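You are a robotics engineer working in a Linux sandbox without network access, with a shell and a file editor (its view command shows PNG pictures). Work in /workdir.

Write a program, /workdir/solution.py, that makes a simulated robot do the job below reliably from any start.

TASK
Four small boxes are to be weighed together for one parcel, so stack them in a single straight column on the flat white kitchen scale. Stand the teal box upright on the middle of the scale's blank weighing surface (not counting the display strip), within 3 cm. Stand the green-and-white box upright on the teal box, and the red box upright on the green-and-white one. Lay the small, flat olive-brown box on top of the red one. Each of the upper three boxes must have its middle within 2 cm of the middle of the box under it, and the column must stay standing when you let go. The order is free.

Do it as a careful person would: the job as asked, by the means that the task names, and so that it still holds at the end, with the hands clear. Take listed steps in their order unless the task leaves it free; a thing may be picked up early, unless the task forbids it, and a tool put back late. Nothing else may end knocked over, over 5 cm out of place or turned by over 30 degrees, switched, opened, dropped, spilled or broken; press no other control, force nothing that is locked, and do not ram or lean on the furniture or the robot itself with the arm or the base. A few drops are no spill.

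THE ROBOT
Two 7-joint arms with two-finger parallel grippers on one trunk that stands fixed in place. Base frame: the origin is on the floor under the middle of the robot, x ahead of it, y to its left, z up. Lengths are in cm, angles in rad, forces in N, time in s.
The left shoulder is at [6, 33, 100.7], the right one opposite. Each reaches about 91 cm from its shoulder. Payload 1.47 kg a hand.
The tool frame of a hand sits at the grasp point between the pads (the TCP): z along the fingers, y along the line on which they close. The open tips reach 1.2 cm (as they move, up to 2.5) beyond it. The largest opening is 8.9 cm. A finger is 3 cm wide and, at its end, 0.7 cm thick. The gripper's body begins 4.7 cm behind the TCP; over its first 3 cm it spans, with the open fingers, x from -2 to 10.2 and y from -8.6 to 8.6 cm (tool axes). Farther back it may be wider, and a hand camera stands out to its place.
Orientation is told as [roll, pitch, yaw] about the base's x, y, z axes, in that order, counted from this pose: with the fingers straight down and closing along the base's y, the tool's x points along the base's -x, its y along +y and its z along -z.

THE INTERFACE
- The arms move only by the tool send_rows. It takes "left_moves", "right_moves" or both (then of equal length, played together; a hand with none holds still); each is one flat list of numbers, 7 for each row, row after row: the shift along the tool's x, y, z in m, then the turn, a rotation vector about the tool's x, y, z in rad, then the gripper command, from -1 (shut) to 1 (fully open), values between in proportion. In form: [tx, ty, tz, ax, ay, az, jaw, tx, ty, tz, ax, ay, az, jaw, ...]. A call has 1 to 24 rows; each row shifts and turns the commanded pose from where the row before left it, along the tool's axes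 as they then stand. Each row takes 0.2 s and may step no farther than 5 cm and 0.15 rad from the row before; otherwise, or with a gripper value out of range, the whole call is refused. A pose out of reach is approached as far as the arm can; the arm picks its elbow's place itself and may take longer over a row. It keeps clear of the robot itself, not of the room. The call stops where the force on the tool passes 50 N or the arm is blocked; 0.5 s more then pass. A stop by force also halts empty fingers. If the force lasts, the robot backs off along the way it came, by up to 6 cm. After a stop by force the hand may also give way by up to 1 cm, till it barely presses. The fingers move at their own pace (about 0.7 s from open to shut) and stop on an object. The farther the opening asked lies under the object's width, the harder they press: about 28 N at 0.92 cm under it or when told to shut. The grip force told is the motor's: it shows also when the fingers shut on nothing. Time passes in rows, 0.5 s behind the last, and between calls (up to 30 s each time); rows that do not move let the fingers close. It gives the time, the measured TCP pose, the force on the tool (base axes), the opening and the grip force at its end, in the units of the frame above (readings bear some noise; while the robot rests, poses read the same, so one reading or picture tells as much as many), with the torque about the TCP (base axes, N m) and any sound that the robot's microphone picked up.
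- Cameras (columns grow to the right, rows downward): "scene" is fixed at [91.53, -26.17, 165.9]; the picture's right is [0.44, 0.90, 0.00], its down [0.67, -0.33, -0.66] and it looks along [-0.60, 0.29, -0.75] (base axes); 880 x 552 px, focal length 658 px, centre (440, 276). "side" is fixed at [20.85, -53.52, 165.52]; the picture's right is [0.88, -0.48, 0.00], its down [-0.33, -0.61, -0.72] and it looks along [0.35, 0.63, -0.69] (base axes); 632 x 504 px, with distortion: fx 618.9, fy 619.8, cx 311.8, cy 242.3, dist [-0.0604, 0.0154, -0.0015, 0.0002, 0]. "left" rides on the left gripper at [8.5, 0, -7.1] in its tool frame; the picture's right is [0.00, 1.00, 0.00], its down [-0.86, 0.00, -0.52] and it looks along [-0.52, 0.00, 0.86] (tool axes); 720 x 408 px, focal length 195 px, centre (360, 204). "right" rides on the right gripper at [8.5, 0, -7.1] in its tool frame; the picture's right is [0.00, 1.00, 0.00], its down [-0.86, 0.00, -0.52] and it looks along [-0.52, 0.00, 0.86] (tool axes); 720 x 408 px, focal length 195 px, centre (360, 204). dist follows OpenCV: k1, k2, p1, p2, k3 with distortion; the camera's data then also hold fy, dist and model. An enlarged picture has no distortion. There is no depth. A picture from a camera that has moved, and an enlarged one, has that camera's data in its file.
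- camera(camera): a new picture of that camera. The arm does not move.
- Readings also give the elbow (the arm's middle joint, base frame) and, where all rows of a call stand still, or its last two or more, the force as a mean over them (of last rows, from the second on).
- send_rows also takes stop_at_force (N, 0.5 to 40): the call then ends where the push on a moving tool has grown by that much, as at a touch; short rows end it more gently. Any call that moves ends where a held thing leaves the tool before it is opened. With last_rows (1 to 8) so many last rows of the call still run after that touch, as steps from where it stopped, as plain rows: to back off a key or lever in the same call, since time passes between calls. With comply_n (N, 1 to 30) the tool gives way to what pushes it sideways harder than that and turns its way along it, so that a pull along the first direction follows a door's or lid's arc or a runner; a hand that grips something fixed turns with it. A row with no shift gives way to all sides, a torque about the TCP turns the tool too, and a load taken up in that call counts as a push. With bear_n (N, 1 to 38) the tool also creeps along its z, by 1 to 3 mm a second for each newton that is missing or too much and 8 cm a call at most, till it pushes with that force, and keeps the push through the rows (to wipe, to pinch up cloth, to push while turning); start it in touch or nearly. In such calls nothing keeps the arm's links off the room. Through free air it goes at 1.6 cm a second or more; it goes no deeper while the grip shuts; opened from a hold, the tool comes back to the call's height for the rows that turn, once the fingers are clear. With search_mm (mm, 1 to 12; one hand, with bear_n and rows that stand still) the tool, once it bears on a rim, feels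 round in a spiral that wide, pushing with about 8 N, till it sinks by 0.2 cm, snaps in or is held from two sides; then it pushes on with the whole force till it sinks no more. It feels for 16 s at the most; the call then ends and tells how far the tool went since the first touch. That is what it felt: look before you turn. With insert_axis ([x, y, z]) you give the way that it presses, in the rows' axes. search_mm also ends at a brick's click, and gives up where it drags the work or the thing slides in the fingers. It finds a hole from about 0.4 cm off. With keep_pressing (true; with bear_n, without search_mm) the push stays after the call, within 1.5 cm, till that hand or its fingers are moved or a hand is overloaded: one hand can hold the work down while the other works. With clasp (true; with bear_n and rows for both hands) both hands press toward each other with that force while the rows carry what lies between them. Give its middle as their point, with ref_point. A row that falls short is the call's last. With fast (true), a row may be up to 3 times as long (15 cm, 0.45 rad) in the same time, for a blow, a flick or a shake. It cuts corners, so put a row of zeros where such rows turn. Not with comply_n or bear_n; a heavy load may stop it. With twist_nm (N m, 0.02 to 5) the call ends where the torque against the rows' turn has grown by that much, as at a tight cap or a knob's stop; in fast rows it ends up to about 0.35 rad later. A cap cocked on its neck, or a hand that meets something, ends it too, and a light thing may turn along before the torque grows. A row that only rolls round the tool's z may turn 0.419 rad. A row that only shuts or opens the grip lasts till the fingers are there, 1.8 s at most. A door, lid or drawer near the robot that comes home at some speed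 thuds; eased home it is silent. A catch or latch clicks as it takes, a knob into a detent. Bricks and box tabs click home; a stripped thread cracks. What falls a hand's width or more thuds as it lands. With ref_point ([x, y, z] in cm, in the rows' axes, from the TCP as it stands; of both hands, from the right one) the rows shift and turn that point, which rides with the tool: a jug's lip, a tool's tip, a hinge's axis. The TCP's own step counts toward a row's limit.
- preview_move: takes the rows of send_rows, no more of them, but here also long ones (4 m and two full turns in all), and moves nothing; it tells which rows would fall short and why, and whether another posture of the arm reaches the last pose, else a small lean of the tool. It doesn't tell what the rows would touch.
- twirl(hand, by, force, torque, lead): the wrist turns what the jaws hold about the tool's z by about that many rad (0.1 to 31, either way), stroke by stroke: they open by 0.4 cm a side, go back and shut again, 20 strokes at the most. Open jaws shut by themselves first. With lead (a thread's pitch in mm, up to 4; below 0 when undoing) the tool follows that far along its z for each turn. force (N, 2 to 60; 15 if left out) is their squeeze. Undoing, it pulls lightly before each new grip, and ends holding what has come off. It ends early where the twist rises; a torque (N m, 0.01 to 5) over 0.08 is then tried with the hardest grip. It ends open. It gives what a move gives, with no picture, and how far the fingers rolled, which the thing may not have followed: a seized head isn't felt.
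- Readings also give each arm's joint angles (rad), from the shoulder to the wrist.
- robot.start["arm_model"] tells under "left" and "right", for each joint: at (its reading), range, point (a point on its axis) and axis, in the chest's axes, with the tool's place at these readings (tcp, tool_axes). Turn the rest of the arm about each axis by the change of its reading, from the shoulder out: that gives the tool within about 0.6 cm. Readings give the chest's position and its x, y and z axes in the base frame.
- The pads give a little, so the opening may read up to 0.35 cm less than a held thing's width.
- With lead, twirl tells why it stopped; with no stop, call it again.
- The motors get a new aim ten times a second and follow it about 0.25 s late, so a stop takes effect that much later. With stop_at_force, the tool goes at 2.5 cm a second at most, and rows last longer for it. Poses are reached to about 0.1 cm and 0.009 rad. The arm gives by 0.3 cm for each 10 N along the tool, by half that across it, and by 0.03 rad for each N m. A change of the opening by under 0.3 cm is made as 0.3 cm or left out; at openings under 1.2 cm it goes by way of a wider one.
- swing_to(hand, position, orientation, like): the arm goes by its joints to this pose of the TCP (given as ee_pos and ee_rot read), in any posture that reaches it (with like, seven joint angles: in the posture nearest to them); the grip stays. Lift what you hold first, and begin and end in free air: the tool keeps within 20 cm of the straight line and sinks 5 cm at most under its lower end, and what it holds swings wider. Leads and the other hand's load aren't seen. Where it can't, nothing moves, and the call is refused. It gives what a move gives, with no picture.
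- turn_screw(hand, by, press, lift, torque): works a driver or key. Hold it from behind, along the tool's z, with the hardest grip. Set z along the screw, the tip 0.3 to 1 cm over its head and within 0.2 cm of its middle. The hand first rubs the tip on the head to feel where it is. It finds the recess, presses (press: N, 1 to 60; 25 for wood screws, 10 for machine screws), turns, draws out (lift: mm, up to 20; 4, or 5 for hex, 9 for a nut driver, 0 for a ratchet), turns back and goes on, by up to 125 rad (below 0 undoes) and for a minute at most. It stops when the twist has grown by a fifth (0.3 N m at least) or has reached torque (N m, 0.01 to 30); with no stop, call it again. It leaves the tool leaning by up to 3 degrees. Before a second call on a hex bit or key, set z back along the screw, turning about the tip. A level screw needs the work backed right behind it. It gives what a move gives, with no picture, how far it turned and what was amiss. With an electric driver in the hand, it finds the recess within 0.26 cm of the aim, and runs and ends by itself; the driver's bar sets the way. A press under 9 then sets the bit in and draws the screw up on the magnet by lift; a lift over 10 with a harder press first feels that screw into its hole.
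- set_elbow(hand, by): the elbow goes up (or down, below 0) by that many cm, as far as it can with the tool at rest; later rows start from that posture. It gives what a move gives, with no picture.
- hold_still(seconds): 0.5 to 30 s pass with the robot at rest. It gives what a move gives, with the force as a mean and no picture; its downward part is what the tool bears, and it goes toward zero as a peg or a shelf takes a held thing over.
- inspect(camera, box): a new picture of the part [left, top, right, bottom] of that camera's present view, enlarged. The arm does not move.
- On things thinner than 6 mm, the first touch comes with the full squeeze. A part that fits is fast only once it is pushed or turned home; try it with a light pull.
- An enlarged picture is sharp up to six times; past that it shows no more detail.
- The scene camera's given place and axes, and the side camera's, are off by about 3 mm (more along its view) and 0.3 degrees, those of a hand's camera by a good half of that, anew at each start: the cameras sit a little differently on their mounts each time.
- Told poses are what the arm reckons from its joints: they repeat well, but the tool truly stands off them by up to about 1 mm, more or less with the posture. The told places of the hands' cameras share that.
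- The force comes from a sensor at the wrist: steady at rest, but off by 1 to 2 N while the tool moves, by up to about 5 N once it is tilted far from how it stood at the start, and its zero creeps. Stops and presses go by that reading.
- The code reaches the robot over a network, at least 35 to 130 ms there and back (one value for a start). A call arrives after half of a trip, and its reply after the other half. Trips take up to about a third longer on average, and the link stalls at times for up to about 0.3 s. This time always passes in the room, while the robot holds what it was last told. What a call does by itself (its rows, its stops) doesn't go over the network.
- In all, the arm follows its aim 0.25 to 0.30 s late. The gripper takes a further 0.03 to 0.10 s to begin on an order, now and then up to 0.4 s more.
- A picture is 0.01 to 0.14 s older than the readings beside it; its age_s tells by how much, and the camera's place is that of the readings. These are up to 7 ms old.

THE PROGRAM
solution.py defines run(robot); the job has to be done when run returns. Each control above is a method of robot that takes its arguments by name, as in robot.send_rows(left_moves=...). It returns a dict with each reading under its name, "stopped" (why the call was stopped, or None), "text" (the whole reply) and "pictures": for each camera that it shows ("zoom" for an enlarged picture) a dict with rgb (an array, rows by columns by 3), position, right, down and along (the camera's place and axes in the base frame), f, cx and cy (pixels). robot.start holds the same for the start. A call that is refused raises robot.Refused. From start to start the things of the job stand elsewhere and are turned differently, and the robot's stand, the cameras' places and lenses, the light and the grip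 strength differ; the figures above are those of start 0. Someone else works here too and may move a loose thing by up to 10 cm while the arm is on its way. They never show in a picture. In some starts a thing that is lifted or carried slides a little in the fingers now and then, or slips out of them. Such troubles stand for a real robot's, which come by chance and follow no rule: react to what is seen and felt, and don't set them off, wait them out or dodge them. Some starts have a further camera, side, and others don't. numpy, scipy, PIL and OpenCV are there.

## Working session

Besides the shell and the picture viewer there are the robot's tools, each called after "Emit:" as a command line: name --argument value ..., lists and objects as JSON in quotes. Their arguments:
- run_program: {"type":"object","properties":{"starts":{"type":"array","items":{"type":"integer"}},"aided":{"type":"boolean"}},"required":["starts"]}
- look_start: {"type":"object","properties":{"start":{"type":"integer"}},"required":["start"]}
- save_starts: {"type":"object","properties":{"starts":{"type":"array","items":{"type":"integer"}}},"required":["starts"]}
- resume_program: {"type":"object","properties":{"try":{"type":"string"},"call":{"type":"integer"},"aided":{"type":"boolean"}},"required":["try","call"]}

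Start 0 reads:
clock: 0.0
left_ee_pos: [35.63, 16.31, 124.42]
left_ee_rot: [0.0, 0.0, 0.0]
left_contact_force: [0.0, 0.0, 0.0]
left_ft_torque: [0.0, 0.0, 0.0]
left_gripper_width: 8.88
left_grasp_force: 0.2
left_joint angles: [0.983, -0.311, -0.333, 1.513, -0.106, 1.922, -2.513]
left_elbow: [5.09, 37.51, 130.11]
right_ee_pos: [31.06, -7.71, 126.14]
right_ee_rot: [-0.002, -0.002, 0.002]
right_contact_force: [0.0, 0.0, 0.0]
right_ft_torque: [0.0, 0.0, 0.0]
right_gripper_width: 8.88
right_grasp_force: 0.0
right_joint angles: [0.606, -0.201, 0.147, 1.372, 0.028, 1.967, -2.382]
right_elbow: [5.0, -32.79, 130.4]
chest position: [0.01, 0.0, 100.7]
chest axes: [[1.0, -0.0002, 0.0], [0.0002, 1.0, 0.0], [0.0, 0.0, 1.0]]
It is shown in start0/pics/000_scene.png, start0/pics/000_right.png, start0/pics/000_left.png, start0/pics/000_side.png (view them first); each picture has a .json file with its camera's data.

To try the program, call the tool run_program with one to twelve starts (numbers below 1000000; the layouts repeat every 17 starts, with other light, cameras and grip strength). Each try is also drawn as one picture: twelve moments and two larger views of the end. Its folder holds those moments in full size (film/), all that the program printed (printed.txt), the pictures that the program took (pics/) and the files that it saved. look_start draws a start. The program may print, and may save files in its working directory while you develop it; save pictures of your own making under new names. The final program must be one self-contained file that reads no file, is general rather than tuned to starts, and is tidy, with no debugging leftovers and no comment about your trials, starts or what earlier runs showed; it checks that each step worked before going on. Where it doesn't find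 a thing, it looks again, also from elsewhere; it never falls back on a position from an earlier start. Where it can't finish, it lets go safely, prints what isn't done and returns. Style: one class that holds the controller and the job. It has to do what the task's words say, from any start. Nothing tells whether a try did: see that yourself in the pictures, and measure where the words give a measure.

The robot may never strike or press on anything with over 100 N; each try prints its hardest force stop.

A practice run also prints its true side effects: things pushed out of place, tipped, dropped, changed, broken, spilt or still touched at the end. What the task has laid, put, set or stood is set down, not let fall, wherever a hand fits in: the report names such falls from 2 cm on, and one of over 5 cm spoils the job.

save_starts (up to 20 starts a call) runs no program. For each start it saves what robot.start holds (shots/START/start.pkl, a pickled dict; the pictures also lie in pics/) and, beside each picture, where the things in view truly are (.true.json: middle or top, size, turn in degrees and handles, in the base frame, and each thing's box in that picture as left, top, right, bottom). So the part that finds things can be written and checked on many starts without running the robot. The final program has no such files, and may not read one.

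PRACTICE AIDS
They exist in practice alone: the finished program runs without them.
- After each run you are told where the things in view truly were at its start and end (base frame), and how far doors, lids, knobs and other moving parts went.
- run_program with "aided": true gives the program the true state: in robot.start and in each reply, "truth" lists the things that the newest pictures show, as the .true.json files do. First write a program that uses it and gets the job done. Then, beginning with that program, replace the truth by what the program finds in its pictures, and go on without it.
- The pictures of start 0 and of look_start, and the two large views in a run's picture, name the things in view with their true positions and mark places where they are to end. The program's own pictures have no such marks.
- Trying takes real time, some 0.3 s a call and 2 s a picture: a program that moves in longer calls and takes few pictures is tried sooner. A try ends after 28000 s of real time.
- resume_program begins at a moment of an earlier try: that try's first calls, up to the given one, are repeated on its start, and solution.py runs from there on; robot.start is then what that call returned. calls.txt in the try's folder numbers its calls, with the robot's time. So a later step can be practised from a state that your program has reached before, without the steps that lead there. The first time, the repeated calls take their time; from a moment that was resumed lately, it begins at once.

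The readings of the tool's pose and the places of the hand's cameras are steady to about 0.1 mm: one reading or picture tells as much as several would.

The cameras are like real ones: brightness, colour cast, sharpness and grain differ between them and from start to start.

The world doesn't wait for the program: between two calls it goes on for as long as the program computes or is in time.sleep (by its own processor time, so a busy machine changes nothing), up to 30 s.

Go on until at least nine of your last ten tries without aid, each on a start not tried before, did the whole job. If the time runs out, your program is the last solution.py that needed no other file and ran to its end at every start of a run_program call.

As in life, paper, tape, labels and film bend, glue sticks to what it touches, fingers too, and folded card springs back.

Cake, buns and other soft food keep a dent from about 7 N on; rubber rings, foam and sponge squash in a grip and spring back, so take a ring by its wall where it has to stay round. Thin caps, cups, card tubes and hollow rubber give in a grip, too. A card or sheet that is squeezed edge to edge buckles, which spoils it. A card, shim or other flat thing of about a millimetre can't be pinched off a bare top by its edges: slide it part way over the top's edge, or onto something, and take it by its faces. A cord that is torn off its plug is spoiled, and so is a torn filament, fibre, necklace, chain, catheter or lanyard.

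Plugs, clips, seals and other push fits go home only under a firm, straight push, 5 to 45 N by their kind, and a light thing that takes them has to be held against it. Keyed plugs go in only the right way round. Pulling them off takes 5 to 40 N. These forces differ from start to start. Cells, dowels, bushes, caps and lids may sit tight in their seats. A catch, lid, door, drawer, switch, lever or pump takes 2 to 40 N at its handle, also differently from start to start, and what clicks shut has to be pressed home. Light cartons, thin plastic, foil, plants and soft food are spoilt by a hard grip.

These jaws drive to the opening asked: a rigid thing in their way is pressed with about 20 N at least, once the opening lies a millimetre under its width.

```bash
cd /workdir; ls -laR . | head -50; cat start0/pics/*.json | head -150; python3 -c "import cv2, scipy, numpy, sys; print(cv2.__version__, scipy.__version__, numpy.__version__, sys.version)"; nproc; free -g
```

```text
.:
total 16
drwxr-xr-x  4 agent agent 4096 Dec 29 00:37 .
drwxr-xr-x 22 root  root  4096 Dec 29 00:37 ..
drwxr-xr-x  2 agent agent 4096 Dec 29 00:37 pics
drwxr-xr-x  3 agent agent 4096 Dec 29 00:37 start0

./pics:
total 8
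drwxr-xr-x 2 agent agent 4096 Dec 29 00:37 .
drwxr-xr-x 4 agent agent 4096 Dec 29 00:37 ..

./start0:
total 12
drwxr-xr-x 3 agent agent 4096 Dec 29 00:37 .
drwxr-xr-x 4 agent agent 4096 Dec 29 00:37 ..
drwxr-xr-x 2 agent agent 4096 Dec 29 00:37 pics

./start0/pics:
total 2220
drwxr-xr-x 2 agent agent   4096 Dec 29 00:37 .
drwxr-xr-x 3 agent agent   4096 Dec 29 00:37 ..
-rw-r--r-- 1 agent agent    191 Jan  1  1970 000_left.json
-rw-r--r-- 1 agent agent 488168 Jan  1  1970 000_left.png
-rw-r--r-- 1 agent agent    192 Jan  1  1970 000_right.json
-rw-r--r-- 1 agent agent 433049 Jan  1  1970 000_right.png
-rw-r--r-- 1 agent agent    195 Jan  1  1970 000_scene.json
-rw-r--r-- 1 agent agent 841703 Jan  1  1970 000_scene.png
-rw-r--r-- 1 agent agent    274 Jan  1  1970 000_side.json
-rw-r--r-- 1 agent agent 476724 Jan  1  1970 000_side.png
{"position": [27.12, 16.23, 131.48], "right": [-0.001, 1.0, 0.0006], "down": [0.8564, 0.0006, 0.5164], "along": [0.5164, 0.001, -0.8564], "f": 195.3, "cx": 360.0, "cy": 204.0, "age_s": 0.038}{"position": [22.58, -7.75, 133.24], "right": [-0.0023, 1.0, -0.0006], "down": [0.8547, 0.0022, 0.519], "along": [0.519, 0.0006, -0.8547], "f": 195.3, "cx": 360.0, "cy": 204.0, "age_s": 0.022}{"position": [91.53, -26.17, 165.9], "right": [0.4402, 0.8979, 0.0], "down": [0.6708, -0.3289, -0.6647], "along": [-0.5969, 0.2926, -0.7471], "f": 657.7, "cx": 440.0, "cy": 276.0, "age_s": 0.111}{"position": [20.85, -53.52, 165.52], "right": [0.8767, -0.481, 0.0], "down": [-0.3323, -0.6057, -0.723], "along": [0.3477, 0.6339, -0.6909], "f": 618.9, "cx": 311.8, "cy": 242.3, "fy": 619.8, "dist": [-0.0604, 0.0154, -0.0015, 0.0002, 0], "model": "radial", "age_s": 0.068}4.12.0 1.16.1 2.3.5 3.13.15 (main, Aug  5 2026, 12:25:43) [GCC 15.3.0]
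2
               total        used        free      shared  buff/cache   available
Mem:               3           0           3           0           0           3
Swap:              0           0           0
```

View /workdir/start0/pics/000_scene.png

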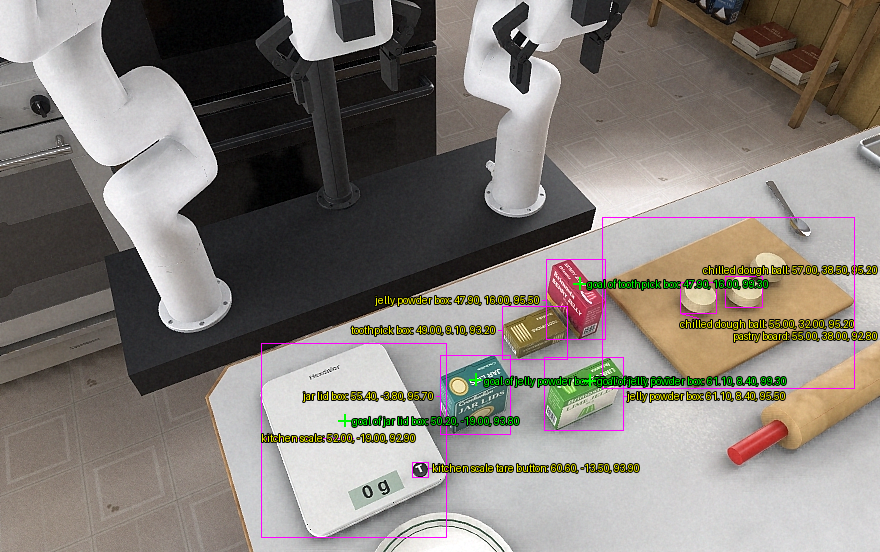

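View /workdir/start0/pics/000_right.png

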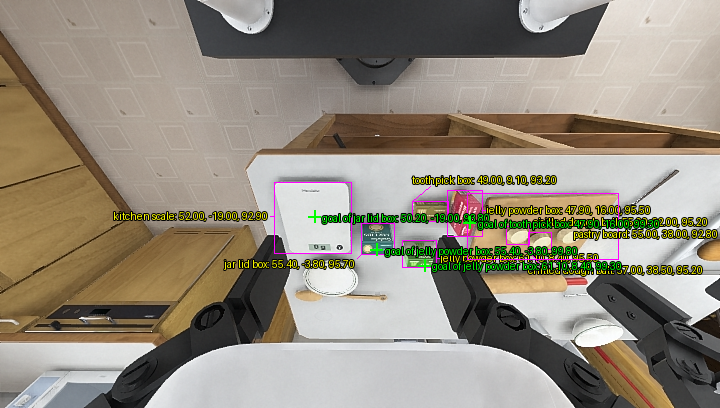

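View /workdir/start0/pics/000_left.png

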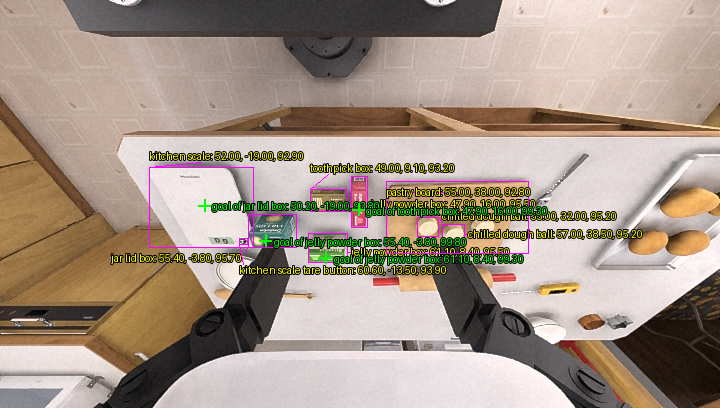

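View /workdir/start0/pics/000_side.png

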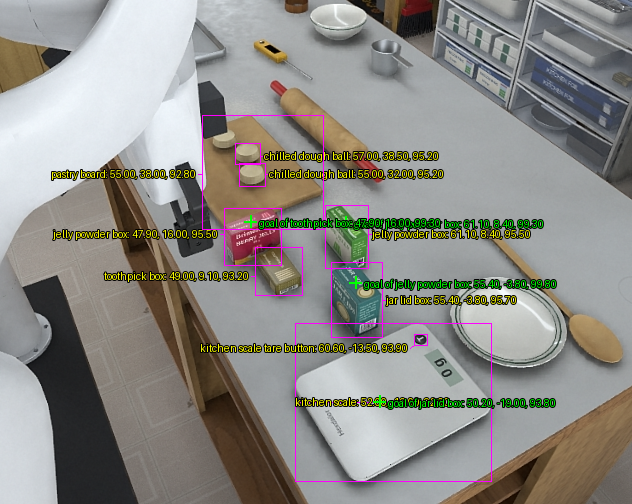

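Emit:
save_starts --starts '[0,1,2,3,4,5,6,7,8,9,10,11,12,13,14,15,16]'

```text
shots/0: start.pkl, pics/000_scene.true.json, pics/000_right.true.json, pics/000_left.true.json, pics/000_side.true.json
shots/1: start.pkl, pics/000_scene.true.json, pics/000_right.true.json, pics/000_left.true.json, pics/000_side.true.json
shots/2: start.pkl, pics/000_scene.true.json, pics/000_right.true.json, pics/000_left.true.json, pics/000_side.true.json
shots/3: start.pkl, pics/000_scene.true.json, pics/000_right.true.json, pics/000_left.true.json, pics/000_side.true.json
shots/4: start.pkl, pics/000_scene.true.json, pics/000_right.true.json, pics/000_left.true.json, pics/000_side.true.json
shots/5: start.pkl, pics/000_scene.true.json, pics/000_right.true.json, pics/000_left.true.json, pics/000_side.true.json
shots/6: start.pkl, pics/000_scene.true.json, pics/000_right.true.json, pics/000_left.true.json, pics/000_side.true.json
shots/7: start.pkl, pics/000_scene.true.json, pics/000_right.true.json, pics/000_left.true.json, pics/000_side.true.json
shots/8: start.pkl, pics/000_scene.true.json, pics/000_right.true.json, pics/000_left.true.json, pics/000_side.true.json
shots/9: start.pkl, pics/000_scene.true.json, pics/000_right.true.json, pics/000_left.true.json, pics/000_side.true.json
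shots/10: start.pkl, pics/000_scene.true.json, pics/000_right.true.json, pics/000_left.true.json, pics/000_side.true.json
shots/11: start.pkl, pics/000_scene.true.json, pics/000_right.true.json, pics/000_left.true.json, pics/000_side.true.json
shots/12: start.pkl, pics/000_scene.true.json, pics/000_right.true.json, pics/000_left.true.json, pics/000_side.true.json
shots/13: start.pkl, pics/000_scene.true.json, pics/000_right.true.json, pics/000_left.true.json, pics/000_side.true.json
shots/14: start.pkl, pics/000_scene.true.json, pics/000_right.true.json, pics/000_left.true.json, pics/000_side.true.json
shots/15: start.pkl, pics/000_scene.true.json, pics/000_right.true.json, pics/000_left.true.json, pics/000_side.true.json
shots/16: start.pkl, pics/000_scene.true.json, pics/000_right.true.json, pics/000_left.true.json, pics/000_side.true.json
```

```bash
cd /workdir; ls -la shots/0 shots/0/pics; cat shots/0/pics/000_scene.true.json; python3 -c "
import pickle
s=pickle.load(open('shots/0/start.pkl','rb'))
for k,v in s.items():
    if k=='pictures':
        for c,p in v.items():
            print(c,{a:(b.shape if a=='rgb' else b) for a,b in p.items()})
    else: print(k,repr(v))
"
```

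```text
shots/0:
total 4096
drwxr-xr-x  3 agent agent    4096 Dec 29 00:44 .
drwxr-xr-x 19 agent agent    4096 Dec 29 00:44 ..
drwxr-xr-x  2 agent agent    4096 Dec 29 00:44 pics
-rw-r--r--  1 agent agent 4180567 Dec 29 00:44 start.pkl

shots/0/pics:
total 2228
drwxr-xr-x 2 agent agent   4096 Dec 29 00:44 .
drwxr-xr-x 3 agent agent   4096 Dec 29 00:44 ..
-rw-r--r-- 1 agent agent    191 Jan  1  1970 000_left.json
-rw-r--r-- 1 agent agent 490252 Jan  1  1970 000_left.png
-rw-r--r-- 1 agent agent   1662 Jan  1  1970 000_left.true.json
-rw-r--r-- 1 agent agent    192 Jan  1  1970 000_right.json
-rw-r--r-- 1 agent agent 427346 Jan  1  1970 000_right.png
-rw-r--r-- 1 agent agent   1633 Jan  1  1970 000_right.true.json
-rw-r--r-- 1 agent agent    195 Jan  1  1970 000_scene.json
-rw-r--r-- 1 agent agent 848337 Jan  1  1970 000_scene.png
-rw-r--r-- 1 agent agent   1662 Jan  1  1970 000_scene.true.json
-rw-r--r-- 1 agent agent    274 Jan  1  1970 000_side.json
-rw-r--r-- 1 agent agent 465329 Jan  1  1970 000_side.png
-rw-r--r-- 1 agent agent   1662 Jan  1  1970 000_side.true.json
{"time_s": 0.0, "things": [{"name": "jar lid box", "centre": [55.4, -3.8, 95.7], "size": [7.5, 4.0, 7.5], "yaw": -90.0, "tilt": 0, "foot_top_z": [92.0, 99.5], "box": [440, 355, 510, 434]}, {"name": "kitchen scale pan", "top": [50.2, -19.0, 93.8], "size": [14.6, 14.0], "yaw": 90.0}, {"name": "jelly powder box", "centre": [61.1, 8.4, 95.5], "size": [8.5, 3.0, 7.0], "yaw": -90.0, "tilt": 0, "foot_top_z": [92.0, 99.0], "box": [544, 357, 623, 430]}, {"name": "jelly powder box", "centre": [47.9, 16.0, 95.5], "size": [8.5, 3.0, 7.0], "yaw": 0.0, "tilt": 0, "foot_top_z": [92.0, 99.0], "box": [546, 259, 605, 339]}, {"name": "toothpick box", "centre": [49.0, 9.1, 93.2], "size": [7.5, 4.5, 2.5], "yaw": -90.0, "tilt":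 0, "foot_top_z": [92.0, 94.5], "box": [502, 306, 567, 359]}, {"name": "chilled dough ball", "centre": [55.0, 32.0, 95.2], "size": [4.8, 4.8, 3.2], "yaw": -90.0, "tilt": 0, "foot_top_z": [93.6, 96.8], "box": [680, 282, 716, 313]}, {"name": "kitchen scale", "centre": [52.0, -19.0, 92.9], "size": [17.0, 22.0, 1.8], "yaw": 90.0, "tilt": 0, "foot_top_z": [92.0, 93.8], "box": [261, 343, 446, 537]}, {"name": "chilled dough ball", "centre": [57.0, 38.5, 95.2], "size": [4.8, 4.8, 3.2], "yaw": -90.0, "tilt": 0, "foot_top_z": [93.6, 96.8], "box": [725, 276, 762, 307]}, {"name": "pastry board", "centre": [55.0, 38.0, 92.8], "size": [30.0, 20.0, 1.6], "yaw": -88.0, "tilt": 0, "foot_top_z": [92.0, 93.6], "box": [602, 217, 854, 388]}, {"name": "kitchen scale tare button", "centre": [60.6, -13.5, 93.9], "handles": [[60.6, -13.5, 94.1]], "moves": "slides", "axis": [0.0, 0.0, -1.0], "now": -0.0, "shut_open": [0.0, 0.2], "box": [412, 462, 428, 477]}]}stopped None
text 'clock: 0.0\nleft_ee_pos: [35.63, 16.31, 124.42]\nleft_ee_rot: [0.0, 0.0, 0.0]\nleft_contact_force: [0.0, 0.0, 0.0]\nleft_ft_torque: [0.0, 0.0, 0.0]\nleft_gripper_width: 8.88\nleft_grasp_force: 0.2\nleft_joint angles: [0.983, -0.311, -0.333, 1.513, -0.106, 1.922, -2.513]\nleft_elbow: [5.09, 37.51, 130.11]\nright_ee_pos: [31.06, -7.71, 126.14]\nright_ee_rot: [-0.002, -0.002, 0.002]\nright_contact_force: [0.0, 0.0, 0.0]\nright_ft_torque: [0.0, 0.0, 0.0]\nright_gripper_width: 8.88\nright_grasp_force: 0.0\nright_joint angles: [0.606, -0.201, 0.147, 1.372, 0.028, 1.967, -2.382]\nright_elbow: [5.0, -32.79, 130.4]\nchest position: [0.01, 0.0, 100.7]\nchest axes: [[1.0, -0.0002, 0.0], [0.0002, 1.0, 0.0], [0.0, 0.0, 1.0]]'
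clock 0.0
left_ee_pos [35.63, 16.31, 124.42]
left_ee_rot [0.0, 0.0, 0.0]
left_contact_force [0.0, 0.0, 0.0]
left_ft_torque [0.0, 0.0, 0.0]
left_gripper_width 8.88
left_grasp_force 0.2
left_joint angles [0.983, -0.311, -0.333, 1.513, -0.106, 1.922, -2.513]
left_elbow [5.09, 37.51, 130.11]
right_ee_pos [31.06, -7.71, 126.14]
right_ee_rot [-0.002, -0.002, 0.002]
right_contact_force [0.0, 0.0, 0.0]
right_ft_torque [0.0, 0.0, 0.0]
right_gripper_width 8.88
right_grasp_force 0.0
right_joint angles [0.606, -0.201, 0.147, 1.372, 0.028, 1.967, -2.382]
right_elbow [5.0, -32.79, 130.4]
chest position [0.01, 0.0, 100.7]
chest axes [[1.0, -0.0002, 0.0], [0.0002, 1.0, 0.0], [0.0, 0.0, 1.0]]
scene {'position': array([ 91.53, -26.17, 165.9 ]), 'right': array([0.4402, 0.8979, 0.    ]), 'down': array([ 0.6708, -0.3289, -0.6647]), 'along': array([-0.5969,  0.2926, -0.7471]), 'f': 657.7, 'cx': 440.0, 'cy': 276.0, 'age_s': 0.111, 'rgb': (552, 880, 3)}
right {'position': array([ 22.58,  -7.75, 133.24]), 'right': array([-2.3e-03,  1.0e+00, -6.0e-04]), 'down': array([0.8547, 0.0022, 0.519 ]), 'along': array([ 5.190e-01,  6.000e-04, -8.547e-01]), 'f': 195.3, 'cx': 360.0, 'cy': 204.0, 'age_s': 0.022, 'rgb': (408, 720, 3)}
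left {'position': array([ 27.12,  16.23, 131.48]), 'right': array([-1.e-03,  1.e+00,  6.e-04]), 'down': array([8.564e-01, 6.000e-04, 5.164e-01]), 'along': array([ 0.5164,  0.001 , -0.8564]), 'f': 195.3, 'cx': 360.0, 'cy': 204.0, 'age_s': 0.038, 'rgb': (408, 720, 3)}
side {'position': array([ 20.85, -53.52, 165.52]), 'right': array([ 0.8767, -0.481 ,  0.    ]), 'down': array([-0.3323, -0.6057, -0.723 ]), 'along': array([ 0.3477,  0.6339, -0.6909]), 'f': 618.9, 'cx': 311.8, 'cy': 242.3, 'fy': 619.8, 'dist': array([-0.0604,  0.0154, -0.0015,  0.0002,  0.    ]), 'model': 'radial', 'age_s': 0.068, 'rgb': (504, 632, 3)}
arm_model {'left': {'at': [0.98297, -0.3098, -0.33353, 1.51285, -0.10612, 1.92091, -2.51362], 'range': [[-3.05433, 3.05433], [-2.02458, 2.05949], [-3.05433, 3.05433], [-0.05236, 3.15905], [-3.05433, 3.05433], [-1.65806, 3.10669], [-3.05433, 3.05433]], 'point': [[6.0, 33.0, 0.0], [6.0, 33.0, 0.0], [1.05, 40.43, 27.9], [5.1, 37.46, 29.42], [29.49, 20.78, 48.39], [29.49, 20.78, 48.39], [35.63, 16.31, 38.69]], 'axis': [[0.0, 0.0, -1.0], [0.8322, 0.5545, 0.0], [0.1691, -0.2537, -0.9524], [0.6134, 0.7834, -0.0998], [-0.7604, 0.5517, -0.3427], [0.5874, 0.8093, -0.0004], [0.0005, 0.0001, 1.0]], 'slides': [False, False, False, False, False, False, False], 'tcp': [35.62, 16.31, 23.71], 'tool_axes': [[-1.0, -0.0002, 0.0005], [-0.0002, 1.0, -0.0001], [-0.0005, -0.0001, -1.0]]}, 'right': {'at': [0.60563, -0.19984, 0.14591, 1.37165, 0.02862, 1.96646, -2.38325], 'range': [[-3.05433, 3.05433], [-2.02458, 2.05949], [-3.05433, 3.05433], [-0.05236, 3.15905], [-3.05433, 3.05433], [-1.65806, 3.10669], [-3.05433, 3.05433]], 'point': [[6.0, -33.0, 0.0], [6.0, -33.0, 0.0], [1.22, -36.31, 28.72], [4.97, -32.79, 29.75], [25.51, -12.89, 50.13], [25.51, -12.89, 50.13], [31.05, -7.67, 40.43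]], 'axis': [[0.0, 0.0, 1.0], [-0.5692, 0.8222, 0.0], [-0.1633, -0.113, 0.9801], [-0.6804, 0.7323, -0.0289], [0.6681, 0.6359, 0.3864], [-0.6887, 0.725, -0.0026], [0.0025, -0.0012, -1.0]], 'slides': [False, False, False, False, False, False, False], 'tcp': [31.08, -7.69, 25.45], 'tool_axes': [[-1.0, -0.0013, -0.0025], [-0.0013, 1.0, -0.0012], [0.0025, -0.0012, -1.0]]}}
```

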